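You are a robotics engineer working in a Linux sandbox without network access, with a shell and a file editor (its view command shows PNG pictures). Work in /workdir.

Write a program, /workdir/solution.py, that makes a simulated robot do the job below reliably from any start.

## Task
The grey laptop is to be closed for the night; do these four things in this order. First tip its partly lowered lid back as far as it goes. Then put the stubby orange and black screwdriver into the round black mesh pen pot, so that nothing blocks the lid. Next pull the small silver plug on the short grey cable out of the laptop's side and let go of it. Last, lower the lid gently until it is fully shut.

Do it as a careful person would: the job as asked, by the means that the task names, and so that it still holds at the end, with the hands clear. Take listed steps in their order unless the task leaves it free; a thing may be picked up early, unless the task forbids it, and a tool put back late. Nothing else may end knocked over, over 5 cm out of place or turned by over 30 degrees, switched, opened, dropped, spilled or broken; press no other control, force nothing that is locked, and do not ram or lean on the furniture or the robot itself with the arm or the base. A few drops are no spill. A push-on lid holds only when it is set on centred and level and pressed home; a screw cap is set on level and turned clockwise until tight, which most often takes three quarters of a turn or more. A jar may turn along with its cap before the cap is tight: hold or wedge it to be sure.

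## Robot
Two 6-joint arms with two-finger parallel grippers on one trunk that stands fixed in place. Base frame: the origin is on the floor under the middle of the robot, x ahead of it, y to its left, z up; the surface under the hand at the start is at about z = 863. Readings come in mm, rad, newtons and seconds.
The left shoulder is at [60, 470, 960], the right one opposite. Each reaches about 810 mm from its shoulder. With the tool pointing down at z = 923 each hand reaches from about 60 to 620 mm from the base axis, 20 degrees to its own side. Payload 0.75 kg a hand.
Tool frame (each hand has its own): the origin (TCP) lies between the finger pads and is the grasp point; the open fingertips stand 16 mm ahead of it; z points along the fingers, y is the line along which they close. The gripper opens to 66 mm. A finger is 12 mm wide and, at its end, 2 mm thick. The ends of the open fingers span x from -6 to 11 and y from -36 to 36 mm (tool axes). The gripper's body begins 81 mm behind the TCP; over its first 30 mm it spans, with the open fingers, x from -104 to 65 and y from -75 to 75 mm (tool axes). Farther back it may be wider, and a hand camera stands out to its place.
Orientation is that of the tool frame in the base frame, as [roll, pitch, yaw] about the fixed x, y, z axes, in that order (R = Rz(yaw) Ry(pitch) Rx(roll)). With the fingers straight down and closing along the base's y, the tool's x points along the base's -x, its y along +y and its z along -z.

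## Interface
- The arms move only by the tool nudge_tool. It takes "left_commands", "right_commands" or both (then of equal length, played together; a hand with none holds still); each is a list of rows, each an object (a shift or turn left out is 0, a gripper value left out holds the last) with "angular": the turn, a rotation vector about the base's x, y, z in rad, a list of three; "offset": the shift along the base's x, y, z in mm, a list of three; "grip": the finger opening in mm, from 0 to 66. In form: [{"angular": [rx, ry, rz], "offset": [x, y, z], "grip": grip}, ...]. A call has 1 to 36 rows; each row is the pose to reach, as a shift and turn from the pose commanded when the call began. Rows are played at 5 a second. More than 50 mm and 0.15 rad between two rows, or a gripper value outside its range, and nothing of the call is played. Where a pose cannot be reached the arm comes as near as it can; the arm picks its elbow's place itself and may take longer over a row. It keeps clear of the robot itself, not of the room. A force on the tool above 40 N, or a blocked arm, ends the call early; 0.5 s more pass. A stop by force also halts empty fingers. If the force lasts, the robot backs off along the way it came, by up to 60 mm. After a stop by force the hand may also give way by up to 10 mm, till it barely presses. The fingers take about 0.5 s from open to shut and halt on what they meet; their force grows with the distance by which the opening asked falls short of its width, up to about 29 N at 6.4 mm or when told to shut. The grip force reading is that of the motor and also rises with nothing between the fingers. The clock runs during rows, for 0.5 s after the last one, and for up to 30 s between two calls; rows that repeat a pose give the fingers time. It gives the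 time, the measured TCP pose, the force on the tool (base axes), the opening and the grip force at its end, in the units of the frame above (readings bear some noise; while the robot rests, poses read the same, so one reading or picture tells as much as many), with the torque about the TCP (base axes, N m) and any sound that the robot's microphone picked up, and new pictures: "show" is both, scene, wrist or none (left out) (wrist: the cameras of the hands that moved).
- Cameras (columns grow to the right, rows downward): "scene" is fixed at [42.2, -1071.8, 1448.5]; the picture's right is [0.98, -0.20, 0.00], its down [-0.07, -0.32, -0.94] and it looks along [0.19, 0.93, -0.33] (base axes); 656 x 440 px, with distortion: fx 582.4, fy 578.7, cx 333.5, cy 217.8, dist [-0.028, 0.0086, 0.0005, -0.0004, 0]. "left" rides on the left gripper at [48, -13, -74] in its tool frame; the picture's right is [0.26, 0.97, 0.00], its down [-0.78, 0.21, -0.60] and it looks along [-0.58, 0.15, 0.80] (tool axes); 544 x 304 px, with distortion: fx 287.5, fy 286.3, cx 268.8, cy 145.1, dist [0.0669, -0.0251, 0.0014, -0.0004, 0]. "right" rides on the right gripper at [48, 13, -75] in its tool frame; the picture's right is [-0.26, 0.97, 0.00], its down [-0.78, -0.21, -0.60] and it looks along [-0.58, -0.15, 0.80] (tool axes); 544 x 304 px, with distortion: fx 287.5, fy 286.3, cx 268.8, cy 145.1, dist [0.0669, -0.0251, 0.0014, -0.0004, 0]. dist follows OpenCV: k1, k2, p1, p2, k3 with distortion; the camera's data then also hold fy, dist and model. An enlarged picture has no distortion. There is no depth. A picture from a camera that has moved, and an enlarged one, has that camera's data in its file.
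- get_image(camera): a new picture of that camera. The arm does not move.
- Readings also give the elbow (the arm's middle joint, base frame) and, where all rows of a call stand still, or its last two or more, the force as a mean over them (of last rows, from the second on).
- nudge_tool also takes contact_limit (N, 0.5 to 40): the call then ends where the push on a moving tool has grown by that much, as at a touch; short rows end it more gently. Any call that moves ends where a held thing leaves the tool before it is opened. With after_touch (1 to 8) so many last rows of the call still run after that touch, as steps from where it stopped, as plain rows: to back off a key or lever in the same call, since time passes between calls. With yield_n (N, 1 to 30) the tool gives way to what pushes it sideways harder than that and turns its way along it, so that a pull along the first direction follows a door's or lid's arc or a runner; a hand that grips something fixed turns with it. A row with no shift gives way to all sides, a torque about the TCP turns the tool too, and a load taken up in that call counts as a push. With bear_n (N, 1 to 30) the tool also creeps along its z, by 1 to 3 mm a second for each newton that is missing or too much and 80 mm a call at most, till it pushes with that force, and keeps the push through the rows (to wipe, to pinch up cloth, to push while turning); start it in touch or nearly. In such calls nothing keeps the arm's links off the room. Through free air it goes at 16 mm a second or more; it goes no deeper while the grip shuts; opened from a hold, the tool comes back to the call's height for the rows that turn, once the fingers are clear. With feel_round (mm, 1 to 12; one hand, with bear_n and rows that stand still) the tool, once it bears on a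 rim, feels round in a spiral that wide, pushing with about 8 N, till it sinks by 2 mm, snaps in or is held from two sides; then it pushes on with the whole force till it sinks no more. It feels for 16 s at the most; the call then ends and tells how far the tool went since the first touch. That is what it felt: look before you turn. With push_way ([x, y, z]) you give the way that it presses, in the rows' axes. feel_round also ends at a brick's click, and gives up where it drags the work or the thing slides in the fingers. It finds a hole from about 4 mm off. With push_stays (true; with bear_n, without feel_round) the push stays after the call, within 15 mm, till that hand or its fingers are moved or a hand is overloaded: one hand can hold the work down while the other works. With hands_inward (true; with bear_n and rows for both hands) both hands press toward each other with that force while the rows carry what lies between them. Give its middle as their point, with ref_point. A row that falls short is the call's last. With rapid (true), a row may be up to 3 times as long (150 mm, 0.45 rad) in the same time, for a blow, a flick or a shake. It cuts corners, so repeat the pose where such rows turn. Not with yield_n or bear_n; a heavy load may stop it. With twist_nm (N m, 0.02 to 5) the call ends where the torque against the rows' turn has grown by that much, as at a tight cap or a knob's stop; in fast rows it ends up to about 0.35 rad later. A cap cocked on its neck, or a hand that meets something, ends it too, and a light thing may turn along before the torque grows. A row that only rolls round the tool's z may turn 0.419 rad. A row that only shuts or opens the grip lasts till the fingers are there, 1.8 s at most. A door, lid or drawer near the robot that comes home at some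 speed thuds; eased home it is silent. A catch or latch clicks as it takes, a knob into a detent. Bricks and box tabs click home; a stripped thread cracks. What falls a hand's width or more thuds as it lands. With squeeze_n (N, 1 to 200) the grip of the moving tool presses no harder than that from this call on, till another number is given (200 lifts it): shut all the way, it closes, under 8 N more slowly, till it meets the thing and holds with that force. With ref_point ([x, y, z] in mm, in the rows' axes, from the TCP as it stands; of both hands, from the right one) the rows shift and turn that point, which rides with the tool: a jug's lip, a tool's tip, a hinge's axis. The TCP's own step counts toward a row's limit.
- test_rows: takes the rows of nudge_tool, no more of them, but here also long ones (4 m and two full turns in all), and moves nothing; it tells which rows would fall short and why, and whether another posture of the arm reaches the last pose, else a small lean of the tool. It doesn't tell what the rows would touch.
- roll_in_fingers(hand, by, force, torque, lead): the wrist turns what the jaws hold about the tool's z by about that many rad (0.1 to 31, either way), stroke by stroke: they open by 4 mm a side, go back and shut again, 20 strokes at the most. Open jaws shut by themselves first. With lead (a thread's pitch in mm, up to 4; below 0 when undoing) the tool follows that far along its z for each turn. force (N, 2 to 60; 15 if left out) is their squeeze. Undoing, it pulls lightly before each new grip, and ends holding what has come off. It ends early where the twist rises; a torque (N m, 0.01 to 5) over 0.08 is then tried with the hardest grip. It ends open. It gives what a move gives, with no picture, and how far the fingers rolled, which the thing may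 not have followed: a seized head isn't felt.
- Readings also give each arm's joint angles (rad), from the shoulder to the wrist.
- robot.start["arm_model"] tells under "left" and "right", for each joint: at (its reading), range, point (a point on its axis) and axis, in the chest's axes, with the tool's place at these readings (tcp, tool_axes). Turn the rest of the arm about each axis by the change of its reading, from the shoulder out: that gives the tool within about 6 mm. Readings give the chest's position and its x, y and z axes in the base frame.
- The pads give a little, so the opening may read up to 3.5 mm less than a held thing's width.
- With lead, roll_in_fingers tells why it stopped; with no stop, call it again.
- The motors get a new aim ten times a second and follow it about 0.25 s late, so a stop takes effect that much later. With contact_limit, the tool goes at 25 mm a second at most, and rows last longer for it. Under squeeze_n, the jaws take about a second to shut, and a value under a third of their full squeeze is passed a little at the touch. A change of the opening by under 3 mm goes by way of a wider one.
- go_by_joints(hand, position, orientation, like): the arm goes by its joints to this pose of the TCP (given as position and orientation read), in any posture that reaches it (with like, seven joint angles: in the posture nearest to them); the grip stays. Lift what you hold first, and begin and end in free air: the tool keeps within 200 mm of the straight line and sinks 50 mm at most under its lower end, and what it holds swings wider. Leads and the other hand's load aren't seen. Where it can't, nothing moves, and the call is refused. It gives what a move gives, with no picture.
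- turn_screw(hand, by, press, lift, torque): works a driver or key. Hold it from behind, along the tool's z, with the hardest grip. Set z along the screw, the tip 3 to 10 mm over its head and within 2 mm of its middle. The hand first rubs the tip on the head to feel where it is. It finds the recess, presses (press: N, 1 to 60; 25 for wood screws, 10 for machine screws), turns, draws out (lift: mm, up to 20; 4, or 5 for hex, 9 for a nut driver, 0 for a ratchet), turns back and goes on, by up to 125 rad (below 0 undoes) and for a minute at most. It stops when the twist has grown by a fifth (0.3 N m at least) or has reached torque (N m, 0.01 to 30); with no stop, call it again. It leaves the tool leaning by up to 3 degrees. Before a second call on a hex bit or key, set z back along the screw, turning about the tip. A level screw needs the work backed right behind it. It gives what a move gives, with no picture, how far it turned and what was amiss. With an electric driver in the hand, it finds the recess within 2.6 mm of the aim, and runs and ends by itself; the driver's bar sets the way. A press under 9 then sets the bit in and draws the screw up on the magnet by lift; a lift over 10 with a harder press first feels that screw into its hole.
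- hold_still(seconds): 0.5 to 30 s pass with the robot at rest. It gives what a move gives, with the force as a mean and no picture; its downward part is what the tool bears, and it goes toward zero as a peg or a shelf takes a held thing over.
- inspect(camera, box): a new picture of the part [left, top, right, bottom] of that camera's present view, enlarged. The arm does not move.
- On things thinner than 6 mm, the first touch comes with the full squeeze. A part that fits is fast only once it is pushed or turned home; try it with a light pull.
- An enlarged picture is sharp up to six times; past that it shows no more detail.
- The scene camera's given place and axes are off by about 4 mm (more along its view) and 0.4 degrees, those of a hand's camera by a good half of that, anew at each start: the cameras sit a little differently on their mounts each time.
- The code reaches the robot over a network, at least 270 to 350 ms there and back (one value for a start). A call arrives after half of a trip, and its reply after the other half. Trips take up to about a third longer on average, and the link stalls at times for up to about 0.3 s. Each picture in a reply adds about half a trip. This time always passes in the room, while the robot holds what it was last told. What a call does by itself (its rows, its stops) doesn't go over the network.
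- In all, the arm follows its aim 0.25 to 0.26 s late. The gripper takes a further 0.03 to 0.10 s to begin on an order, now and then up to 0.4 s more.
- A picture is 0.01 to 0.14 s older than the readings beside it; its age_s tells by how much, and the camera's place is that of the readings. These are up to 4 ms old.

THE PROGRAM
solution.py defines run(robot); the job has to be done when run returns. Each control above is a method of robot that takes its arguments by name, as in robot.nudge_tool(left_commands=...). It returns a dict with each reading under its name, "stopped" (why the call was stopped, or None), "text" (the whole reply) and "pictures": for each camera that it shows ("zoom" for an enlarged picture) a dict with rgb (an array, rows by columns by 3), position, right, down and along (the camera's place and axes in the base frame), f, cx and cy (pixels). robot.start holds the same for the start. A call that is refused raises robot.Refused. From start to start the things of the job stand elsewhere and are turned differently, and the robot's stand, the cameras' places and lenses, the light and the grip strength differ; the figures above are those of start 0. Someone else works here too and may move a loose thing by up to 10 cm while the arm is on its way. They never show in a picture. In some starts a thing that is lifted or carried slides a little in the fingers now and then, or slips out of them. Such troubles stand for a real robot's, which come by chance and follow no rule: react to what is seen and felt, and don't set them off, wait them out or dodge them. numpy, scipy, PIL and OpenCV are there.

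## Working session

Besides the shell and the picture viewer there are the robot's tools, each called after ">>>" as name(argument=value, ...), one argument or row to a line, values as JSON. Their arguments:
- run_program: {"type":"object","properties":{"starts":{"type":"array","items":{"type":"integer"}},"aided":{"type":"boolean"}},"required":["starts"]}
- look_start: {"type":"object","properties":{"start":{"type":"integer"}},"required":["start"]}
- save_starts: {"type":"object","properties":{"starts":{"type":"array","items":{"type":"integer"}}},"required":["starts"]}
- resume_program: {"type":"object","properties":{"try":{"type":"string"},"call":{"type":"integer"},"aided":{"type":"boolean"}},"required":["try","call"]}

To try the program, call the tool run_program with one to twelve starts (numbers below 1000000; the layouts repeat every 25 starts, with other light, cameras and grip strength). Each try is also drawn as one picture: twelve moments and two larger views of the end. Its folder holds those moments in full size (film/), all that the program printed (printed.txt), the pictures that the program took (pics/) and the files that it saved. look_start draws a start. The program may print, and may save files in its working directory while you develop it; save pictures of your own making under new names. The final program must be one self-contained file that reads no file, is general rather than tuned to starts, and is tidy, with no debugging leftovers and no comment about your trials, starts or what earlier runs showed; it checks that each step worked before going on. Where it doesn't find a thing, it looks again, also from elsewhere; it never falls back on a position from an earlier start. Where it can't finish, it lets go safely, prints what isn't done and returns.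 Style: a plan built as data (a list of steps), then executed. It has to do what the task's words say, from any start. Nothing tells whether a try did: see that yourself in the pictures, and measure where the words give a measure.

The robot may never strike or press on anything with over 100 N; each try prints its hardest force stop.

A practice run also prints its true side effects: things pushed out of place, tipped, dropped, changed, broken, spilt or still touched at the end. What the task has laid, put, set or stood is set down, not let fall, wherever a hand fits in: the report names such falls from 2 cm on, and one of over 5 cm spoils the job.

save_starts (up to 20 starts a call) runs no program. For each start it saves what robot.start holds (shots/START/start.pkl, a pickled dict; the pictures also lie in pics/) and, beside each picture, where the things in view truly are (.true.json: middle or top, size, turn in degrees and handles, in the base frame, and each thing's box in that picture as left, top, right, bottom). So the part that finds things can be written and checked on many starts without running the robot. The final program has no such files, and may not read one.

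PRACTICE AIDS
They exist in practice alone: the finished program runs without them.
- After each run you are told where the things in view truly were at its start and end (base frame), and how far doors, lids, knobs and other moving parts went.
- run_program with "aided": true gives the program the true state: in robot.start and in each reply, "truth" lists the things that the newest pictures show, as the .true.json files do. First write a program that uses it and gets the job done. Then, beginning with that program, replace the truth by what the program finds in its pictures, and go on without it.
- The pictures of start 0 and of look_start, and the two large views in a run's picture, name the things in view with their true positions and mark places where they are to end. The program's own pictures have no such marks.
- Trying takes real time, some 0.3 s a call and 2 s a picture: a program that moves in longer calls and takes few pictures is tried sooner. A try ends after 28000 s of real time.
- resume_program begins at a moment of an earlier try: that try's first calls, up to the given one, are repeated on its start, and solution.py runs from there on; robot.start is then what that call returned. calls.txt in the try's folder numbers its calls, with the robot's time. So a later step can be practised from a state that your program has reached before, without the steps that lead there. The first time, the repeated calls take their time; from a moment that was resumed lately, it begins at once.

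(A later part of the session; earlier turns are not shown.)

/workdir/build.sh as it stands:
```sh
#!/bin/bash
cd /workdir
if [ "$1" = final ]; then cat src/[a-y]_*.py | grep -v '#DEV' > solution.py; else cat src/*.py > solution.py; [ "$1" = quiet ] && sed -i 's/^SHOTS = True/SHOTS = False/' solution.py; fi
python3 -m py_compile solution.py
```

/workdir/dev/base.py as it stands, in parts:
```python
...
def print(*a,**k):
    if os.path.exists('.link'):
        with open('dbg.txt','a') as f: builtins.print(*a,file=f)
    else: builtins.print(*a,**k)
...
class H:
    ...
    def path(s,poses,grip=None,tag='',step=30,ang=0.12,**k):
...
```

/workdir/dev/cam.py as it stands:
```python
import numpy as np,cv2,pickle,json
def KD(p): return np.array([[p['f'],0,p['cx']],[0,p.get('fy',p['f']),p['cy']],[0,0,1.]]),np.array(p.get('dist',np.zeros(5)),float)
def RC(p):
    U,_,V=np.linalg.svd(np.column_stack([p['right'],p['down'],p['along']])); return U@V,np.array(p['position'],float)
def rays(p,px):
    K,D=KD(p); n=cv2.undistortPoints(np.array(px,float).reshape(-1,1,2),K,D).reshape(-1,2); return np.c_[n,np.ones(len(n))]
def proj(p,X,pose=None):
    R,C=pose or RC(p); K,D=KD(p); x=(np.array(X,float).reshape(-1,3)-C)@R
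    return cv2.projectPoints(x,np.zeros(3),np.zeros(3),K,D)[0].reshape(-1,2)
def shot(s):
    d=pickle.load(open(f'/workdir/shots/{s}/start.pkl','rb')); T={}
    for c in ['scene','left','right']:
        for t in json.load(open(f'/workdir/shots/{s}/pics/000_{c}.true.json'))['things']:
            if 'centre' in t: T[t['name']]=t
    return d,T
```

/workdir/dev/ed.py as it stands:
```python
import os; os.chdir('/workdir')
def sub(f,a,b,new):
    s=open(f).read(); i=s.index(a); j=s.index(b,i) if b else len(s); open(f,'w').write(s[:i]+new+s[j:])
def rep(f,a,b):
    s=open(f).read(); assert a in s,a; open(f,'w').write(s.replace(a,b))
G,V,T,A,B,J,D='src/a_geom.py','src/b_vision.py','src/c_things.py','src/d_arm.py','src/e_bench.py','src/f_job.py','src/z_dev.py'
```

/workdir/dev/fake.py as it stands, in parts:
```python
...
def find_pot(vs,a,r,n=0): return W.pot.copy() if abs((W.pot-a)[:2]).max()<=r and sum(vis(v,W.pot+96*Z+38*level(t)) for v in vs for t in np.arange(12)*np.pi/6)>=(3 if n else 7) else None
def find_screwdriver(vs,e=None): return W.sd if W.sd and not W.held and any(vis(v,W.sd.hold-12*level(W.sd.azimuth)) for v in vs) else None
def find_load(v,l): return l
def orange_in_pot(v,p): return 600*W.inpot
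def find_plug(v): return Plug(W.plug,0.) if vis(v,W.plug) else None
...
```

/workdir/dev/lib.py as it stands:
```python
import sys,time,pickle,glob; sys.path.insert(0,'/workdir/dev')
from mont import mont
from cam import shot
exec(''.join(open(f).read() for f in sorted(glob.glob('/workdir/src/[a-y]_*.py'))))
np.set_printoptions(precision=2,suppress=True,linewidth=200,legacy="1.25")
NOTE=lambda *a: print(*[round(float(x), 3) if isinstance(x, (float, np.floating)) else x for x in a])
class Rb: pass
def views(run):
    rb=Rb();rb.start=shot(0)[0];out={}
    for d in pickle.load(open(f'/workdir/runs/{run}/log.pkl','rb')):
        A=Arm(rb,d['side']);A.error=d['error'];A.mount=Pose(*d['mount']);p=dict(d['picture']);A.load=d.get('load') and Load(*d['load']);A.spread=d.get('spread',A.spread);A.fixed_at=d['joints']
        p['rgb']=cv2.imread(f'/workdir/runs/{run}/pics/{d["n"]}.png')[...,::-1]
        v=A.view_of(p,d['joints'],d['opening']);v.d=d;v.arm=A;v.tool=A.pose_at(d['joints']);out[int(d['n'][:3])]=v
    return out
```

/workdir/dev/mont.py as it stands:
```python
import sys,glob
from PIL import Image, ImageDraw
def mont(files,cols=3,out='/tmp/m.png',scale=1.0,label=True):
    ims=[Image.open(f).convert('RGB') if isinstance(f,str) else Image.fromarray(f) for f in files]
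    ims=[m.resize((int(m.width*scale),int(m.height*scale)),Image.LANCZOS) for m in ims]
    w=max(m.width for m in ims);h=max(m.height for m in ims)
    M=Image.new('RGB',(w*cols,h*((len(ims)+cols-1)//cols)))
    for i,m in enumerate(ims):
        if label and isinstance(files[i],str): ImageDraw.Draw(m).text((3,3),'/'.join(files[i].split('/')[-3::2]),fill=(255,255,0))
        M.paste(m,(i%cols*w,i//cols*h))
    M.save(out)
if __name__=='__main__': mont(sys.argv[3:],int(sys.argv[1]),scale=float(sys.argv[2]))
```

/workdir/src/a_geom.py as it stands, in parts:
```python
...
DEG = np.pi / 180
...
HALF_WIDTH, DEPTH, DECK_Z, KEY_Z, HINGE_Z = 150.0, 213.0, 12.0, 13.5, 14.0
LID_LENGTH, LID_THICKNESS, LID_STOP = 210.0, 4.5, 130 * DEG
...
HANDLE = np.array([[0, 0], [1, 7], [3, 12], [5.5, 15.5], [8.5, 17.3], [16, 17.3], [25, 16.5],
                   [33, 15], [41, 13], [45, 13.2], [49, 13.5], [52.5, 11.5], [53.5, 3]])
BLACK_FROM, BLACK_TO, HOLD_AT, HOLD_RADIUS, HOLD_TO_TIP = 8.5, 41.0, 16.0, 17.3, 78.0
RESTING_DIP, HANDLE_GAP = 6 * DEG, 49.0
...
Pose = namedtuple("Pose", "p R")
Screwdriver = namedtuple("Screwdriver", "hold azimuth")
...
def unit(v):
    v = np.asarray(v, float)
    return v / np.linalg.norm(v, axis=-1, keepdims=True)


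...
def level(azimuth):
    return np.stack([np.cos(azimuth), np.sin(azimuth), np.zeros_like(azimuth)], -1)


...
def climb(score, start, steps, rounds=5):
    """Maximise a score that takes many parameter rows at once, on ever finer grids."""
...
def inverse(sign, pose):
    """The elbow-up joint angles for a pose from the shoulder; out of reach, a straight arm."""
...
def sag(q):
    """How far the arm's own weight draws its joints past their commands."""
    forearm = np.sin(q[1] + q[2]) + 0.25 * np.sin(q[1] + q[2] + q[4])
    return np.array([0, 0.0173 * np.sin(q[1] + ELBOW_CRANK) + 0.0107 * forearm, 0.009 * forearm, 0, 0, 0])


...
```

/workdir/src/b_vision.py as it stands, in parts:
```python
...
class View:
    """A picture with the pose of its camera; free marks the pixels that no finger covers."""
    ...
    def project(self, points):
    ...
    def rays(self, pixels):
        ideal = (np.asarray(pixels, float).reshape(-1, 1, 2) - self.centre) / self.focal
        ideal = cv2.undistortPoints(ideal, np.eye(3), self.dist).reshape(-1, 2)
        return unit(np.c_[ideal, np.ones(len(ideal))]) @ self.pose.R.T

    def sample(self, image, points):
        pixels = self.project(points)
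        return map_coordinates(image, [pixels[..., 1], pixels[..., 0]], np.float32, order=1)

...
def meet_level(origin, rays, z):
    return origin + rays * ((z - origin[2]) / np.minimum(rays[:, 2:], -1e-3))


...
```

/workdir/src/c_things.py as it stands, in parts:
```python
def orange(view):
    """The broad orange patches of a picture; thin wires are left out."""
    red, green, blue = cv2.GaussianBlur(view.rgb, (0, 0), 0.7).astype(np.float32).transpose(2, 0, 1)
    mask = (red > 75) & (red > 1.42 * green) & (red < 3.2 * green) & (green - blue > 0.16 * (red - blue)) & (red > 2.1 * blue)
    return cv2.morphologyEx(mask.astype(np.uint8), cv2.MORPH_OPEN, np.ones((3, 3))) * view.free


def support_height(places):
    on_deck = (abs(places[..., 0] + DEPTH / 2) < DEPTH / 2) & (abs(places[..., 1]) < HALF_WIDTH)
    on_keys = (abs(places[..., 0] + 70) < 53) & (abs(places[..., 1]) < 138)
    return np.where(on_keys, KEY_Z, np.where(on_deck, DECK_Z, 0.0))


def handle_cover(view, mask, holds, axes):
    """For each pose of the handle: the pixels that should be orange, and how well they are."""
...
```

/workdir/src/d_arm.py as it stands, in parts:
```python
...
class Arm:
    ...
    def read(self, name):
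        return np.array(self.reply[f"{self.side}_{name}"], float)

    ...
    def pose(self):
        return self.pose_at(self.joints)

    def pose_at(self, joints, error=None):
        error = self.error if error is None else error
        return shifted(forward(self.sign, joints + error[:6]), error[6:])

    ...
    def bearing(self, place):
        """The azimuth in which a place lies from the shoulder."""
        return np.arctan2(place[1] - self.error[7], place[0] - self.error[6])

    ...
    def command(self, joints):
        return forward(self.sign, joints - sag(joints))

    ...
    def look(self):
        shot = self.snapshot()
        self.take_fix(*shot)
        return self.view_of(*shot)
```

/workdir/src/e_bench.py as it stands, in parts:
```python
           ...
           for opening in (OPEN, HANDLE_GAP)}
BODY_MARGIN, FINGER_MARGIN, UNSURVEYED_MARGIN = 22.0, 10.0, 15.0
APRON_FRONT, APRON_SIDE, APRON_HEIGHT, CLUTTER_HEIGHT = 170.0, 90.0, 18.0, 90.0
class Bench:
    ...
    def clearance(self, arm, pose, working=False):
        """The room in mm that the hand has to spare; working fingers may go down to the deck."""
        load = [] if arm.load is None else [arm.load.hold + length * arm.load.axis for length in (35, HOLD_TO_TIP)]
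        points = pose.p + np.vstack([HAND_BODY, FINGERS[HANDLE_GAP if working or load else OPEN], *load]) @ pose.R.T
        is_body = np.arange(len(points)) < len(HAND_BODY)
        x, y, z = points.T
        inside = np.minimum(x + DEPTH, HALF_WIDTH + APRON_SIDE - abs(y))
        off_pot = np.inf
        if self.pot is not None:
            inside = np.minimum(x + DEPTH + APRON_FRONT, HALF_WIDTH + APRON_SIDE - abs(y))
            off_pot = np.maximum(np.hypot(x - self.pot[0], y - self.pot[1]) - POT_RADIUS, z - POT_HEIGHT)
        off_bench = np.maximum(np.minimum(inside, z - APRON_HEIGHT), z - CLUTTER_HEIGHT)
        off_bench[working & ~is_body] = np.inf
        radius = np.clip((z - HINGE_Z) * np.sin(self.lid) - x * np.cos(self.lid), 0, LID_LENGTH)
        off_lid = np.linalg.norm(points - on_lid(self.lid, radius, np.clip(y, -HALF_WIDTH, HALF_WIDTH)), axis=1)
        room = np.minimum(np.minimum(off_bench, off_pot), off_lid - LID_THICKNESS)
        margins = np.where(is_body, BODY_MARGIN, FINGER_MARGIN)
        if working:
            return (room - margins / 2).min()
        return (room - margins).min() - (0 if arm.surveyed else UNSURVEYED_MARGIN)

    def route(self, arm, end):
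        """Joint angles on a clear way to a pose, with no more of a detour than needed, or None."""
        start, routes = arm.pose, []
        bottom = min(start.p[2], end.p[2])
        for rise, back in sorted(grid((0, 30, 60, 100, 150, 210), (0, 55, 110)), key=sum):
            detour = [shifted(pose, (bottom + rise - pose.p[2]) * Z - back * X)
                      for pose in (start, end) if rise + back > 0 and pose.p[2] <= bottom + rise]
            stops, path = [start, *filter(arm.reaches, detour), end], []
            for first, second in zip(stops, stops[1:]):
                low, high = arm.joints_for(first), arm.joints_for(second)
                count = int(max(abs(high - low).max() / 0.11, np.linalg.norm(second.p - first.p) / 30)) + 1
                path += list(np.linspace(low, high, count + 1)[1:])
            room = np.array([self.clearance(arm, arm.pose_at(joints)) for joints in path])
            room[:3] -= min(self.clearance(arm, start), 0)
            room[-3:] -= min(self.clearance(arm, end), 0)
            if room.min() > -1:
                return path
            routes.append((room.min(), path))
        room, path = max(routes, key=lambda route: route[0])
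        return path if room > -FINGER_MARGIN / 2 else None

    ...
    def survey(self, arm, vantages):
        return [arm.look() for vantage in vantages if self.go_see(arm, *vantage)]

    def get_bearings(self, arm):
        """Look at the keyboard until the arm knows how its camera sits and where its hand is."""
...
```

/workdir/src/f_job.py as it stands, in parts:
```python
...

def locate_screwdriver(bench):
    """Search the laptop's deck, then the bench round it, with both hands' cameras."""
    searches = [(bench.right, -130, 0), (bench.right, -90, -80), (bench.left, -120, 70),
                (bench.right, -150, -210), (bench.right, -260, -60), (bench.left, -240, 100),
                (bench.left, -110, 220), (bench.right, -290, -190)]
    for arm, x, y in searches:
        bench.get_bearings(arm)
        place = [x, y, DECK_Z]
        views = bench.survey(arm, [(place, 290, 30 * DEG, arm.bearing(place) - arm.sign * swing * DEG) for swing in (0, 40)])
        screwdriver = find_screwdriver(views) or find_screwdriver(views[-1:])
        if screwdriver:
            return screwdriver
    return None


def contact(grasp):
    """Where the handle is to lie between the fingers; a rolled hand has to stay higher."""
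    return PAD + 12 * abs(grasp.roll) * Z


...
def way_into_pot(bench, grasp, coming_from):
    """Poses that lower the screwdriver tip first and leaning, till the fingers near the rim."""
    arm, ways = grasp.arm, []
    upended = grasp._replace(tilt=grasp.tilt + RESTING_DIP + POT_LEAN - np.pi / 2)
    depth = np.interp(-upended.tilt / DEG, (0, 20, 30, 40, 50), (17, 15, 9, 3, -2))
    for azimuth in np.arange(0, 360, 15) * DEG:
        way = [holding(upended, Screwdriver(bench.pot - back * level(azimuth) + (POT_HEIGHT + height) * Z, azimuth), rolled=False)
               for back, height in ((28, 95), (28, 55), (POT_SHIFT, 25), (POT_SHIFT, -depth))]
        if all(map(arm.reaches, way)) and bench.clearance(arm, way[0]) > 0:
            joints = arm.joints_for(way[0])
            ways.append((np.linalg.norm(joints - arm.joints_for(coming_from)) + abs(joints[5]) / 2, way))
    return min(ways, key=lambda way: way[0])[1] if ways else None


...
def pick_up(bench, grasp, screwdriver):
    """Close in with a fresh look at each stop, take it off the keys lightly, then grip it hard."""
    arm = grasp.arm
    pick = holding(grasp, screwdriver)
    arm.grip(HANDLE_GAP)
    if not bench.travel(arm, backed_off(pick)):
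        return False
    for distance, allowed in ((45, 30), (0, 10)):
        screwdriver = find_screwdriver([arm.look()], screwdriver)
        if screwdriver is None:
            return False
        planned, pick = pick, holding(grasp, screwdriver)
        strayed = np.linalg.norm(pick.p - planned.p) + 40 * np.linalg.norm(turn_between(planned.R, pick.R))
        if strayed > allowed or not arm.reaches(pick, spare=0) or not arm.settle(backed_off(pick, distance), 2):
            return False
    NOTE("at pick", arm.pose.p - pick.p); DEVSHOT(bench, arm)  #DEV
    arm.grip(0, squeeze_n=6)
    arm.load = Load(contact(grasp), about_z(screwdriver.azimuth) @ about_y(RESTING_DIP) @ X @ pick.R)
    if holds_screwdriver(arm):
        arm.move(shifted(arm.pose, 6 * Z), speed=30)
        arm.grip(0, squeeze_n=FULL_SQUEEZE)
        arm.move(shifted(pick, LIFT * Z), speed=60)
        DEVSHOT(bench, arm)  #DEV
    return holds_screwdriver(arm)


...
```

View /workdir/runs/012_start24/film.png

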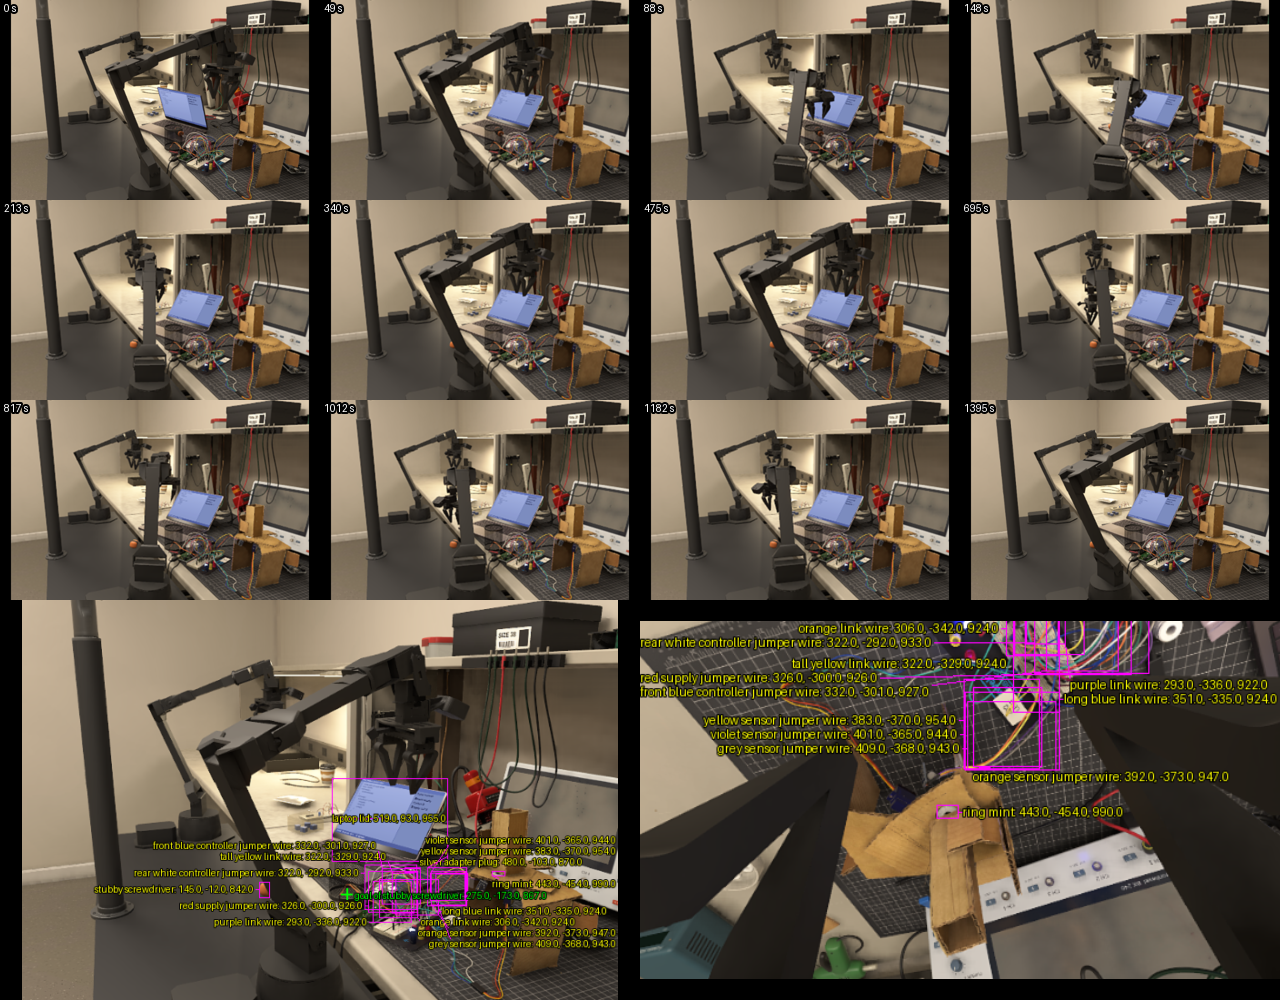

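```bash
cd /workdir && cat > dev/t_flip.py <<'EOF'
exec(open('/workdir/dev/lib.py').read())
import re
ims=[]
for run in ('012_start16','012_start21','012_start35'):
    V=views(run); L=open(f'/workdir/runs/{run}/dbg.txt').read().split('\n'); ns=[];k=0
    for l in L:
        m=re.search(r'fix \w+ pic (\d+)',l)
        if m: ns.append(int(m.group(1)))
        if l.startswith('screwdriver'):
            h=np.array(eval(re.search(r'\[.*?\]',l).group(0)))
            for n in (ns[-2:] if k==0 else ns[-1:]):
                v=V[n]; c=v.project(h); r=287*75/np.linalg.norm(h-v.pose.p)*1.15; s=150/r
                ims.append(cv2.warpAffine(v.rgb,np.array([[s,0,150-s*c[0]],[0,s,150-s*c[1]]]),(300,300),flags=cv2.INTER_CUBIC)); print(run,n,v.pose.p,c)
            k+=1
            if k==2: break
mont(ims,3)
EOF
python3 dev/t_flip.py
```

```text
012_start16 43 [-265.58  -49.88  261.25] [277.37  76.31]
012_start16 46 [-274.55   10.49  260.32] [276.46  75.43]
012_start16 50 [-185.83  -99.8   115.84] [284.77  58.43]
012_start21 43 [-265.21  -47.58  260.93] [179.92  79.48]
012_start21 46 [-265.57   51.34  262.22] [207.53 123.81]
012_start21 50 [-155.88  -75.76  177.62] [246.54   3.33]
012_start35 43 [-255.76  -72.32  262.33] [258.75  66.04]
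012_start35 46 [-274.45  -12.22  264.95] [249.5   72.88]
012_start35 53 [-90.45  -2.19 181.65] [241.95 148.72]
```

View /tmp/m.png

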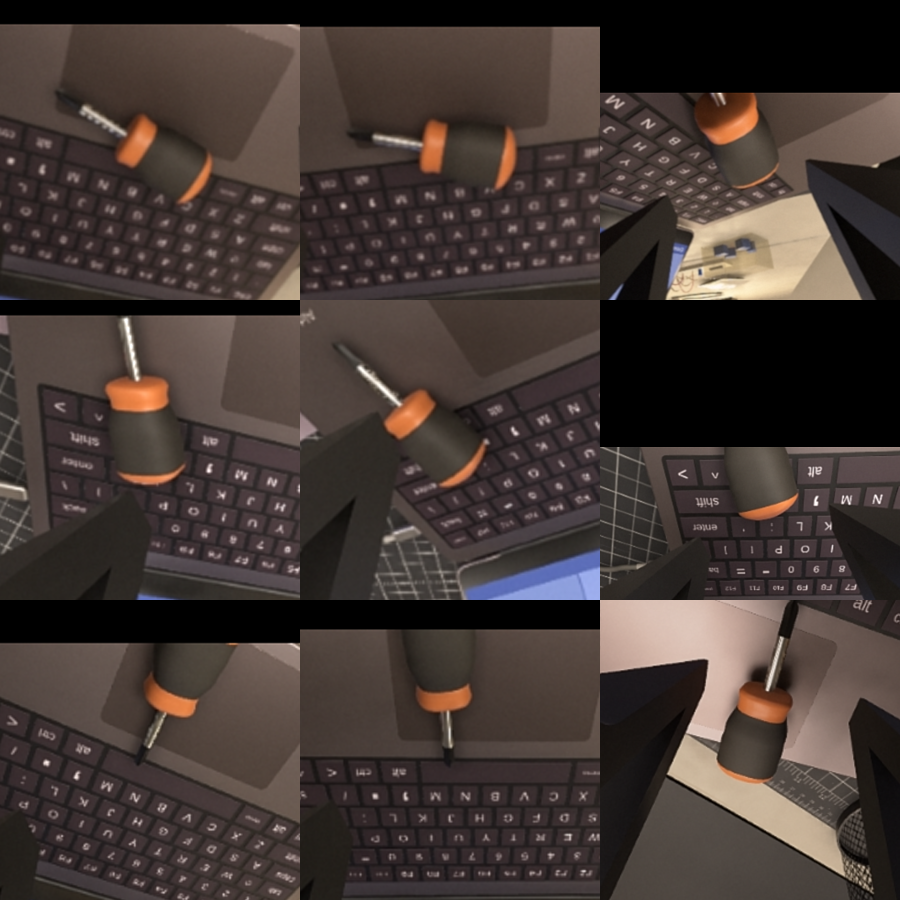

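```bash
cd /workdir && cat > dev/sdset.py <<'EOF'
exec(open('/workdir/dev/lib.py').read())
import re,os
out=[]
for d in sorted(glob.glob('/workdir/runs/0*')):
    run=d.split('/')[-1]
    if run<'008' or not os.path.exists(d+'/log.pkl'): continue
    try: V=views(run)
    except Exception as e: print(run,e); continue
    ns=[];k=0;close=False
    for l in open(d+'/dbg.txt'):
        m=re.search(r'fix \w+ pic (\d+)',l)
        if m: ns.append(int(m.group(1)))
        if l.startswith('grasp'): close=True
        if l.startswith(('at pick','STEP')): close=False
        if l.startswith('screwdriver'):
            use=ns[-2:];ns=[]
            if 'None' in l: continue
            h=np.array(eval(re.search(r'\[.*?\]',l).group(0)));az=float(re.search(r'azimuth=(?:np.float64\()?(-?[\d.]+)',l).group(1))
            for n in (use[-1:] if close else use):
                v=V[n]; out.append((run,n,v.picture,tuple(v.pose),v.free,h,az))
            k+=1
            if k==(2 if run[-2:] in('16','21','35') else 6): break
pickle.dump(out,open('/tmp/sdset.pkl','wb'));print(len(out))
EOF
python3 dev/sdset.py; cat > dev/t_sd2.py <<'EOF'
exec(open('/workdir/dev/lib.py').read())
from multiprocessing import Pool
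S=pickle.load(open('/tmp/sdset.pkl','rb'))
TRUE={'012_start16':([-131,26],254),'012_start21':([-110,-79],196),'012_start35':([-203,-25],3)}
def lying(rows):
    holds = np.c_[rows[:, :2], support_height(rows) + HOLD_RADIUS]
    return holds, level(rows[:, 2]) * np.cos(RESTING_DIP) - Z * np.sin(RESTING_DIP)
def strip(v,row):
    h,a=[x[0] for x in lying(row[None])]
    c=h+(np.arange(50,100,.5)-HOLD_AT)[:,None]*a; ac=unit(np.cross(a,v.pose.p-h))
    P=c[:,None]+np.arange(-10,10.1,.5)[:,None]*ac
    return np.stack([v.sample(v.rgb[...,k],P) for k in range(3)],-1).astype(np.uint8)
def one(i):
    run,n,pic,pose,free,h,az=S[i]
    if run in TRUE: h,az=np.r_[TRUE[run][0],30.],TRUE[run][1]*DEG
    v=View(pic,Pose(*pose),free);m=orange(v)
    seen=(np.linalg.norm(meet_level(v.pose.p,v.rays(np.argwhere(m)[:,::-1]),30)-h,axis=1)<75).sum() if m.any() else 0
    soft,sharp=(cv2.GaussianBlur(m,(0,0),w) for w in(3,.8))
    def ov(r,m):
        d,hh=handle_cover(v,m,*lying(r));return 2*hh/(d+seen+40)
    res=[]
    for rows in ([[*h[:2],az]],[[*(h+b*level(az))[:2],az+np.pi] for b in(-20,21,62)]):
        o=[]
        for r in rows:
            r,_=climb(lambda r:ov(r,soft),r,(4,4,.2),2);o.append(climb(lambda r:ov(r,sharp),r,(1,1,.05),2))
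        res.append(max(o,key=lambda x:x[1]))
    return run,n,res,strip(v,res[0][0]),strip(v,res[1][0])
R=Pool().map(one,range(len(S)));pickle.dump(R,open('/tmp/sdres.pkl','wb'))
d=np.array([r[2][0][1]-r[2][1][1] for r in R]);print(np.percentile(d,[0,5,10,25,50,75]),np.percentile([r[2][0][1] for r in R],[0,5,25,50,100]))
print([(R[i][0][-2:],R[i][1],round(R[i][2][0][1],2),round(R[i][2][1][1],2)) for i in np.argsort(d)[:14]])
sel=list(range(0,len(R),2))[:56]
mont([R[i][3] for i in sel[:28]]+[R[i][4] for i in sel[:28]]+[R[i][3] for i in sel[28:]]+[R[i][4] for i in sel[28:]],28)
EOF
OMP_NUM_THREADS=1 python3 dev/t_sd2.py
```

```text
143
[-0.11 -0.    0.02  0.04  0.12  0.2 ] [0.   0.79 0.84 0.86 0.96]
[('t7', 87, 0.68, 0.79), ('20', 76, 0.65, 0.73), ('16', 46, 0.83, 0.86), ('21', 50, 0.79, 0.82), ('16', 43, 0.8, 0.8), ('12', 82, 0.8, 0.8), ('11', 82, 0.84, 0.84), ('24', 43, 0.85, 0.85), ('20', 46, 0.0, 0.0), ('22', 46, 0.85, 0.84), ('24', 75, 0.8, 0.8), ('11', 90, 0.92, 0.91), ('26', 80, 0.67, 0.65), ('15', 46, 0.82, 0.8)]
```

View /tmp/m.png

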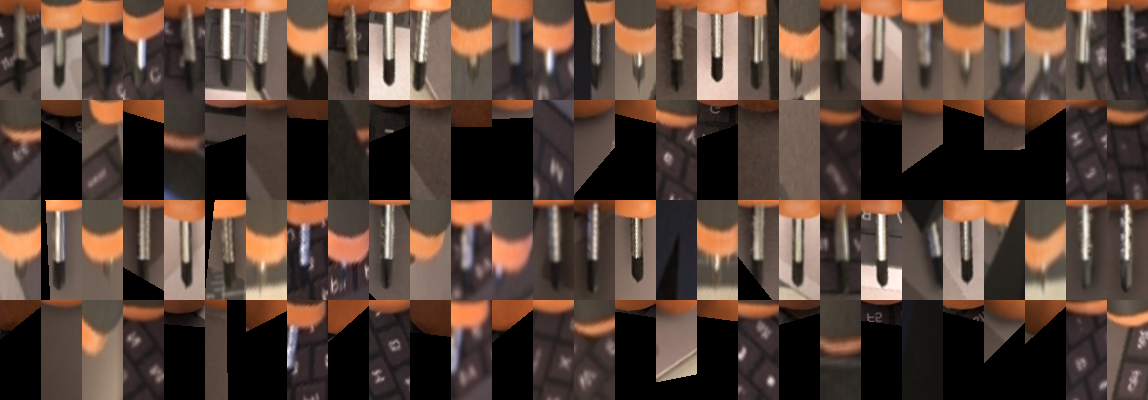

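```bash
cd /workdir && cat > /tmp/e.py <<'EOF'
exec(open('dev/ed.py').read())
sub(T,'def find_screwdriver(','def orange_in_pot(','''def shaft_contrast(view, holds, axes):
    """For each pose of the handle: how plainly a thin straight rod shows before it, from 0 to 1."""
    across = unit(np.cross(axes, view.pose.p - holds))
    along, aside = np.meshgrid(np.arange(HANDLE[-1, 0] + 3, STEEL_TO) - HOLD_AT, np.arange(-4.5, 4.6, 0.75))
    points = holds + along[..., None, None] * axes + aside[..., None, None] * across
    slopes = np.diff(np.log(view.sample(view.rgb[..., 1], points) + 12), axis=0)
    slopes = np.median(slopes * (view.sample(view.free, points).min(0) > 0.99), axis=1)
    return np.tanh(1.5 * np.minimum(np.maximum(slopes, 0).sum(0), np.maximum(-slopes, 0).sum(0)))


def lying(rows):
    """The holds and axes of screwdrivers at rest, from rows of x, y and azimuth."""
    holds = np.c_[rows[:, :2], support_height(rows) + HOLD_RADIUS]
    return holds, level(rows[:, 2]) * np.cos(RESTING_DIP) - Z * np.sin(RESTING_DIP)


def orange_spots(views, masks):
    """The places of the few largest orange patches that could be an end of the handle."""
    patches, spots = [], []
    for view, mask in zip(views, masks):
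        _, _, stats, centres = cv2.connectedComponentsWithStats(mask.astype(np.uint8))
        for area, centre in zip(stats[1:, cv2.CC_STAT_AREA], centres[1:]):
            place = meet_level(view.pose.p, view.rays(centre), DECK_Z + HOLD_RADIUS)[0]
            size = area * ((place - view.pose.p) @ view.pose.R[:, 2] / view.focal[0]) ** 2
            if 70 < size < 2500 and np.linalg.norm(place[:2] + [DEPTH / 2, 0]) < 350:
                patches.append((size, place))
    for _, place in sorted(patches, key=lambda patch: -patch[0]):
        if all(np.linalg.norm(place - spot) > 25 for spot in spots):
            spots.append(place)
    return spots[:6]


def find_screwdriver(views, needed, expected=None):
    """The screwdriver where it lies on the laptop or the bench, or None.

    The orange ends of the handle give its place; the shaft, or what was expected, tells them apart.
    """
    masks = [orange(view) for view in views]
    soft, sharp = ([cv2.GaussianBlur(mask, (0, 0), width) for mask in masks] for width in (3, 0.8))
    orange_places = [meet_level(view.pose.p, view.rays(np.argwhere(mask)[:, ::-1]), DECK_Z + HOLD_RADIUS)
                     for view, mask in zip(views, masks) if mask.any()]

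    def overlap(rows, masks, seen):
        due, hits = np.sum([handle_cover(view, mask, *lying(rows)) for view, mask in zip(views, masks)], 0)
        return 2 * hits / (due + seen + 40)

    def likeness(rows, seen):
        holds, axes = lying(rows)
        score = overlap(rows, sharp, seen) + 0.2 * np.max([shaft_contrast(view, holds, axes) for view in views], 0)
        if expected:
            score += 0.08 * np.exp(8 * (np.cos(rows[:, 2] - expected.azimuth) - 1))
        return score

    best, best_score = None, needed
    for spot in orange_spots(views, masks):
        seen = sum((np.linalg.norm(places - spot, axis=1) < 75).sum() for places in orange_places)
        for behind in (-12, 10, 31):
            azimuths = np.arange(0, 360, 10) * DEG
            rows = np.c_[(spot - behind * level(azimuths))[:, :2], azimuths]
            row = rows[overlap(rows, soft, seen).argmax()]
            if expected and behind == 10:
                row = [*expected.hold[:2], expected.azimuth]
            row, _ = climb(lambda r: overlap(r, soft, seen), row, (4, 4, 0.2), 2)
            row, score = climb(lambda r: likeness(r, seen), row, (1, 1, 0.05), 2)
            if score > best_score:
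                best, best_score = Screwdriver(lying(row[None])[0][0], row[2]), score
            CANDS.append((score, row))  #DEV
    NOTE("screwdriver", best, best_score)  #DEV
    return best


''')
rep(T,'''        for behind in (-12, 10, 31):
            azimuths = np.arange(0, 360, 10) * DEG
            rows = np.c_[(spot - behind * level(azimuths))[:, :2], azimuths]
            row = rows[overlap(rows, soft, seen).argmax()]
            if expected and behind == 10:
                row = [*expected.hold[:2], expected.azimuth]
''','''        rings = [np.c_[(spot - behind * level(azimuths))[:, :2], azimuths] for behind in (-12, 10, 31)]
        guesses = [rows[overlap(rows, soft, seen).argmax()] for rows in rings]
        if expected and np.linalg.norm(spot - expected.hold) < 50:
            guesses.append([*expected.hold[:2], expected.azimuth])
        for row in guesses:
''')
rep(T,'''    best, best_score = None, needed
    for spot''','''    best, best_score, azimuths = None, needed, np.arange(0, 360, 10) * DEG
    for spot''')
rep(G,'BLACK_FROM, BLACK_TO, HOLD_AT, HOLD_RADIUS, HOLD_TO_TIP = 8.5, 41.0, 16.0, 17.3, 78.0','BLACK_FROM, BLACK_TO, STEEL_TO = 8.5, 41.0, 79.0\nHOLD_AT, HOLD_RADIUS, HOLD_TO_TIP = 16.0, 17.3, 78.0\nCANDS = []  #DEV')
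sub(J,'def locate_screwdriver(','def contact(','''def sight_screwdriver(bench, arm, place, distance, lean, needed):
    vantages = [(place, distance, lean, arm.bearing(place) - arm.sign * swing * DEG) for swing in (0, 40)]
    views = bench.survey(arm, vantages)
    return find_screwdriver(views, needed) or find_screwdriver(views[-1:], needed)


def locate_screwdriver(bench):
    """Search the deck, then the bench round it; what is glimpsed is made sure of from straight above."""
    searches = [(bench.right, -130, 0), (bench.right, -90, -80), (bench.left, -120, 70),
                (bench.right, -150, -210), (bench.right, -260, -60), (bench.left, -240, 100),
                (bench.left, -110, 220), (bench.right, -290, -190)]
    for arm, x, y in searches:
        bench.get_bearings(arm)
        glimpse = sight_screwdriver(bench, arm, [x, y, DECK_Z], 290, 30 * DEG, 0.55)
        if glimpse:
            middle = glimpse.hold + 25 * level(glimpse.azimuth)
            screwdriver = sight_screwdriver(bench, arm, middle, 240, 15 * DEG, 0.82)
            if screwdriver:
                return screwdriver
    return None


''')
rep(J,'find_screwdriver([arm.look()], screwdriver)','find_screwdriver([arm.look()], 0.74, screwdriver)')
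rep('dev/fake.py','def find_screwdriver(vs,e=None)','def find_screwdriver(vs,n,e=None)')
EOF
python3 /tmp/e.py; cat > dev/t_sd3.py <<'EOF'
exec(open('/workdir/dev/lib.py').read())
from multiprocessing import Pool
NOTE=lambda *a:None
S=pickle.load(open('/tmp/sdset.pkl','rb'))
TRUE={'012_start16':([-131,26],254),'012_start21':([-110,-79],196),'012_start35':([-203,-25],3)}
def one(i):
    run,n,pic,pose,free,h,az=S[i]
    if run in TRUE: h,az=np.r_[TRUE[run][0],30.],TRUE[run][1]*DEG
    v=View(pic,Pose(*pose),free);CANDS.clear();t=time.time()
    s=find_screwdriver([v],.5);t=time.time()-t
    good=lambda r:np.cos(r[2]-az)>.9 and np.linalg.norm(r[:2]-h[:2])<12
    whole=v.sample(v.free,np.array([h+l*level(az) for l in(-16,0,37,60)])).min()>.5
    return run[-2:],n,round(max([c[0] for c in CANDS if good(c[1])],default=0),2),round(max([c[0] for c in CANDS if not good(c[1])],default=0),2),int(whole),round(np.linalg.norm(v.pose.p-h)),round(t,1)
R=Pool().map(one,range(len(S)))
A=np.array([r[2:] for r in R]);d=A[:,0]-A[:,1]
for nm,m in(('far whole',(A[:,2]>0)&(A[:,3]>200)),('far part',(A[:,2]==0)&(A[:,3]>200)),('close',A[:,3]<=200)):
    print(nm,m.sum(),'true',np.percentile(A[m,0],[0,5,50,100]),'false',np.percentile(A[m,1],[50,95,100]),'margin',np.percentile(d[m],[0,5,25,50]))
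print([R[i] for i in np.argsort(d)[:12]],A[:,4].max())
EOF
OMP_NUM_THREADS=1 python3 dev/t_sd3.py
```

```text
far whole 51 true [0.   0.94 1.02 1.08] false [0.77 0.85 1.03] margin [-1.03  0.14  0.2   0.25]
far part 23 true [0.   0.   0.85 1.04] false [0.7  0.84 0.89] margin [-0.79 -0.76 -0.01  0.15]
close 69 true [0.   0.81 0.95 1.12] false [0.73 0.8  0.84] margin [-0.82  0.06  0.15  0.21]
[('t0', 83, 0, 1.03, 1, 260, 0.1), ('21', 50, 0, 0.82, 0, 155, 0.2), ('t7', 87, 0, 0.79, 0, 283, 0.1), ('35', 43, 0, 0.76, 0, 243, 0.1), ('35', 46, 0, 0.73, 0, 246, 0.1), ('24', 43, 0.85, 0.89, 0, 259, 0.2), ('24', 75, 0.8, 0.81, 0, 250, 0.1), ('12', 82, 0.8, 0.81, 0, 249, 0.1), ('20', 46, 0, 0, 0, 305, 0.0), ('20', 76, 0, 0, 0, 289, 0.0), ('11', 82, 0.85, 0.84, 0, 250, 0.1), ('26', 80, 0.67, 0.65, 1, 131, 0.2)] 0.4
```

```bash
cd /workdir && cat > /tmp/e.py <<'EOF'
exec(open('dev/ed.py').read())
rep(J,'0.74, screwdriver','0.68, screwdriver');rep(J,'15 * DEG, 0.82','15 * DEG, 0.84')
EOF
python3 /tmp/e.py; python3 dev/dig.py 012_start26 012_start20 012_start28 | grep PUT | cut -c1-700; python3 dev/mont.py 3 0.7 runs/012_start26/pics/080_*.png runs/012_start26/pics/08[1-4]_right.png runs/011_start7/pics/087_*.png runs/012_start20/pics/076_*.png
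```

```text
  PUT0 r[192,192,194] pot(-261,-150 0.46/0.17) sd(-122,118,225° 0.83) GRASP l0>y85,59° sd(-117,117,214° 0.89) sd(-117,117,216° 0.89) atpick[-0.5,-0.3,-0.9] sd(-178,83,58° 0.89) GRASP r38 sd(-179,83,58° 0.95) sd(-178,84,57° 0.94) atpick[0.7,0.5,1.1] nofix rimshown[0.4] pot(-258,-151 0.30/0.00) nofix rimshown[0.7] pot(-261,-149 0.33/0.00) inpot[0.4,0.1,-2.2] pot(-258,-150 0.47/0.16) orangeinpot[617.4] 
  PUT0 r[178,179,178] pot(-260,-149 0.46/0.19) sd(-129,-67,102° 0.86) GRASP r38 sd-None sd(-128,-66,104° 0.86) GRASP r38 sd-None sd(-128,-66,104° 0.86) GRASP r38 sd(-129,-67,102° 0.67) sd(-128,-69,102° 0.67) atpick[0.4,-0.3,-1.1] nofix rimshown[0.3] pot(-257,-150 0.30/0.00) nofix rimshown[0.6] pot(-260,-149 0.30/0.00) inpot[0.8,-1.1,-2.3] pot(-259,-149 0.38/0.14) orangeinpot[697.1] 
  PUT0 r[201,201,200] pot(-260,-150 0.48/0.17) sd(-147,40,87° 0.85) GRASP r38 sd(-147,40,85° 0.89) sd(-148,39,83° 0.79) atpick[0.7,1.1,0.8] nofix rimshown[0.3] pot(-256,-155 0.27/0.00) nofix rimshown[0.7] pot(-259,-153 0.32/0.00) inpot[-0.1,0.1,-1.4] pot(-259,-153 0.35/0.16) orangeinpot[670.7] Traceback (most recent call last):
  File "/workdir/dev/mont.py", line 12, in <module>
    if __name__=='__main__': mont(sys.argv[3:],int(sys.argv[1]),scale=float(sys.argv[2]))
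                             ~~~~^^^^^^^^^^^^^^^^^^^^^^^^^^^^^^^^^^^^^^^^^^^^^^^^^^^^^^^^
  File "/workdir/dev/mont.py", line 4, in mont
    ims=[Image.open(f).convert('RGB') if isinstance(f,str) else Image.fromarray(f) for f in files]
         ~~~~~~~~~~^^^
    fp = builtins.open(filename, "rb")
FileNotFoundError: [Errno 2] No such file or directory: 'runs/012_start26/pics/08[1-4]_right.png'
```

View /tmp/m.png

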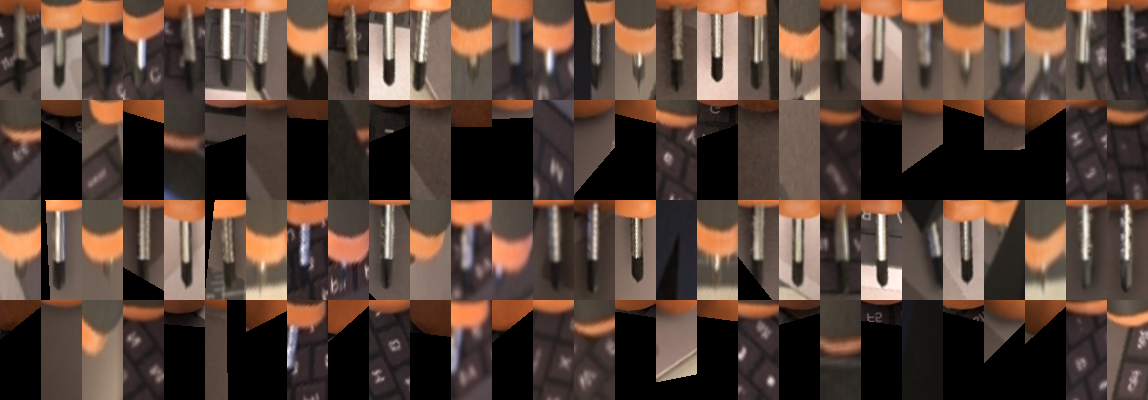

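```bash
cd /workdir && cat > /tmp/t.py <<'EOF'
exec(open('/workdir/dev/lib.py').read())
S=pickle.load(open('/tmp/sdset.pkl','rb'))
ims=[];ms=[]
sel=[s for s in S if (s[0][-2:],s[1]) in (('26',80),('t7',87))]+[[s for s in S if s[0][-2:]=='28'][-1]]
for run,n,pic,pose,free,h,az in sel:
    v=View(pic,Pose(*pose),free);m=orange(v);im=v.rgb.copy();im[m>0]=(0,255,0);ims.append(v.rgb[:220,110:450].copy());ms.append(im[:220,110:450].copy())
    if n==80: c=v.project(h).astype(int);print(v.rgb[c[1]-40:c[1]+60:8,c[0]].tolist())
mont(ims+ms,3)
EOF
python3 /tmp/t.py
```

```text
[]
```

View /tmp/m.png

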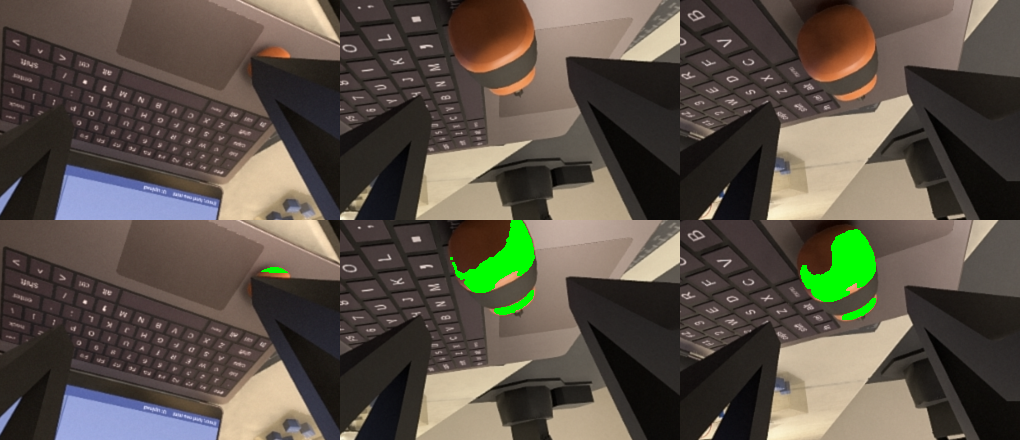

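```bash
cd /workdir && cat > /tmp/e.py <<'EOF'
exec(open('dev/ed.py').read())
sub(T,'    mask = (red > 75)','    return cv2.morphologyEx(mask.astype(np.uint8), cv2.MORPH_OPEN, np.ones((3, 3)))','''    gloss = 0.4 * np.maximum(red - 180, 0)
    mask = (red > 36) & (1.42 * green + 2 < red + gloss) & (red < 3.2 * green) & (red + 2 * gloss > 2.1 * blue)
    mask &= green - blue > 0.16 * (red - blue)
''')
EOF
python3 /tmp/e.py; python3 /tmp/t.py; OMP_NUM_THREADS=1 python3 dev/t_sd3.py; cat > dev/t_inpot.py <<'EOF'
exec(open('/workdir/dev/lib.py').read())
import re
o={0:[],1:[]}
for d in sorted(glob.glob('/workdir/runs/01*')):
    V=views(d.split('/')[-1])
    for l in open(d+'/dbg.txt'):
        m=re.search(r'fix \w+ pic (\d+)',l)
        if m: n=int(m.group(1))
        if l.startswith('pot'): pot=np.array([float(x) for x in re.findall(r'-?\d+\.?\d*',l)[:2]]+[0])
        if l.startswith('orange in'): o[float(l.split()[-1])>100].append(round(float(orange_in_pot(V[n],pot))))
print(o)
EOF
python3 dev/t_inpot.py
```

```text
[]
far whole 51 true [0.   0.94 1.01 1.08] false [0.78 0.86 1.03] margin [-1.03  0.15  0.17  0.21]
far part 23 true [0.   0.   0.85 1.04] false [0.71 0.84 0.87] margin [-0.79 -0.75 -0.01  0.16]
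close 69 true [0.   0.92 0.96 1.13] false [0.71 0.8  0.9 ] margin [-0.82  0.16  0.21  0.25]
[('t0', 83, 0, 1.03, 1, 260, 0.2), ('21', 50, 0, 0.82, 0, 155, 0.1), ('t7', 87, 0, 0.79, 0, 283, 0.1), ('35', 43, 0, 0.75, 0, 243, 0.1), ('35', 46, 0, 0.74, 0, 246, 0.1), ('20', 76, 0.71, 0.77, 0, 289, 0.1), ('24', 43, 0.84, 0.87, 0, 259, 0.2), ('24', 75, 0.8, 0.82, 0, 250, 0.1), ('12', 82, 0.8, 0.81, 0, 249, 0.1), ('20', 46, 0, 0, 0, 305, 0.0), ('17', 84, 0.83, 0.82, 0, 254, 0.2), ('11', 82, 0.85, 0.84, 0, 250, 0.1)] 0.3
{0: [0, 0, 0, 0, 0, 0, 0, 0, 0, 0, 0, 0, 0, 0, 0, 0, 0], 1: [722, 740, 640, 676, 726, 772, 647, 700, 700, 741, 732, 699, 763, 757, 725, 711, 627, 690, 620, 703, 691, 708]}
```

```bash
cd /workdir && sed -i 's/0.68, screwdriver/0.74, screwdriver/' src/f_job.py && cat > dev/t_graze.py <<'EOF'
exec(open('/workdir/dev/lib.py').read())
import re
for d in sorted(sum([glob.glob(f'/workdir/runs/{a}*') for a in sys.argv[1:]],[])):
    run=d.split('/')[-1];V=views(run);C=pickle.load(open(d+'/calls.pkl','rb'))
    lad=[v for v in V.values() if v.arm.load is not None and v.arm.side=='right']
    if not lad: continue
    A=lad[-1].arm
    for p,c in zip(C,C[1:]):
        rows=c['k'].get('right_commands',[]);e=A.pose_at(np.delete(c['joint angles'],2));s=A.pose_at(np.delete(p['joint angles'],2))
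        if p['side']=='right' and len(rows)>6 and s.p[2]<80 and e.p[2]>180 and np.linalg.norm(e.p[:2]-[-260,-150])<45:
            base=A.command(np.delete(p['joint angles'],2));Q=[np.delete(p['joint angles'],2)]
            for r in rows:
                q=inverse(1,Pose(base.p+r['offset'],Rotation.from_rotvec(r['angular']).as_matrix()@base.R));Q.append(q+sag(q))
            Q=np.vstack([np.linspace(a,b,8) for a,b in zip(Q,Q[1:])]);o=[]
            for q in Q:
                P=A.pose_at(q);t=P.p+P.R@(A.load.hold+78*A.load.axis);o.append((max(np.hypot(t[0]+260,t[1]+150)-40,t[2]-98),*t))
            print(run[-2:],np.round(min(o)),end='; ')
EOF
python3 dev/t_graze.py 011 012
```

```text
11 [   1. -257. -111.   99.]; 13 [   1. -247. -111.   98.]; 14 [ -17. -247. -131.   81.]; t5 [  -6. -255. -118.   92.]; t6 [   1. -250. -111.   99.]; t7 [  -3. -245. -116.   94.]; t8 [  -1. -222. -151.   97.]; t9 [  -5. -251. -116.   93.]; 15 [  -4. -225. -143.   94.]; 16 [  -0. -244. -115.   98.]; 18 [  -1. -239. -118.   97.]; 19 [  -2. -244. -116.   96.]; 20 [  -5. -243. -122.   93.]; 22 [  -2. -244. -118.   96.]; 23 [  -0. -223. -159.   98.]; 26 [  -5. -255. -116.   93.]; 28 [  -5. -253. -116.   91.]; 35 [ -11. -233. -145.   87.]; 
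```

```bash
cd /workdir && cat > /tmp/e.py <<'EOF'
exec(open('dev/ed.py').read())
rep(B,'''                path += list(np.linspace(low, high, count + 1)[1:])
            room = np.array([self.clearance(arm, arm.pose_at(joints)) for joints in path])
            room[:3] -= min(self.clearance(arm, start), 0)
            room[-3:] -= min(self.clearance(arm, end), 0)
            if room.min() > -1:
                return path
            routes.append((room.min(), path))
''','''                path += list(np.linspace(low, high, 4 * count + 1)[1:])
            room = np.array([self.clearance(arm, arm.pose_at(joints)) for joints in path])
            room[:8] -= min(self.clearance(arm, start), 0)
            room[-8:] -= min(self.clearance(arm, end), 0)
            routes.append((room.min(), path[3::4]))
            if room.min() > -1:
                break
''')
rep(B,'''        room = np.minimum(np.minimum(off_bench, off_pot), off_lid - LID_THICKNESS)
''','''        room = np.minimum(off_bench, np.minimum(off_pot, off_lid - LID_THICKNESS) - (LADEN_MARGIN if load else 0))
''')
rep(B,'BODY_MARGIN, FINGER_MARGIN, UNSURVEYED_MARGIN = 22.0, 10.0, 15.0','BODY_MARGIN, FINGER_MARGIN, LADEN_MARGIN, UNSURVEYED_MARGIN = 22.0, 10.0, 14.0, 15.0')
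rep(J,'((28, 95), (28, 55)','((28, 110), (28, 55)')
EOF
python3 /tmp/e.py; ./build.sh quiet; export OMP_NUM_THREADS=1; python3 dev/t_cov.py 200 | tail -4; python3 dev/fake.py 120 potslip
```

```text
[('lT85 rP38', 82), ('rP38', 51), ('rT85 rP38', 22), ('rT15 rP38', 12), ('rT50 rP38', 12), ('rP33', 6), ('rT-40 rP38', 6), ('rP38f', 2), ('rT15 lT85 rP38', 2), ('high rT-40 rP38', 1), ('lT85r rP38', 1), ('rP44', 1), ('rT15r rP38', 1), ('rT-85 rP38', 1)] 92.61189556121826
101 (True, ('slip',), (), (), 0)
16 (True, (), (), (), 0)
2 (False, ('slip',), ('Trouble: the screwdriver lies where no hand can take it',), ('Stopped: the screwdriver lies where no hand can take it. Not',), 0)
      52 [505.  66.] [-165.   71.] -4 [-272. -108.    0.] (array([-235.,  -56.,   17.]), -1)
      83 [505.  16.] [-140.   -1.] -36 [-279. -120.    0.] (array([-233.,  -83.,   17.]), -33)
1 (True, ('limit', 'slip'), (), (), 0)
      59 [505.  66.] [-105. -104.] 2 [-268. -120.    0.] (array([-105., -104.,   31.]), 2)
time [169.8 231.1 354. ]
```

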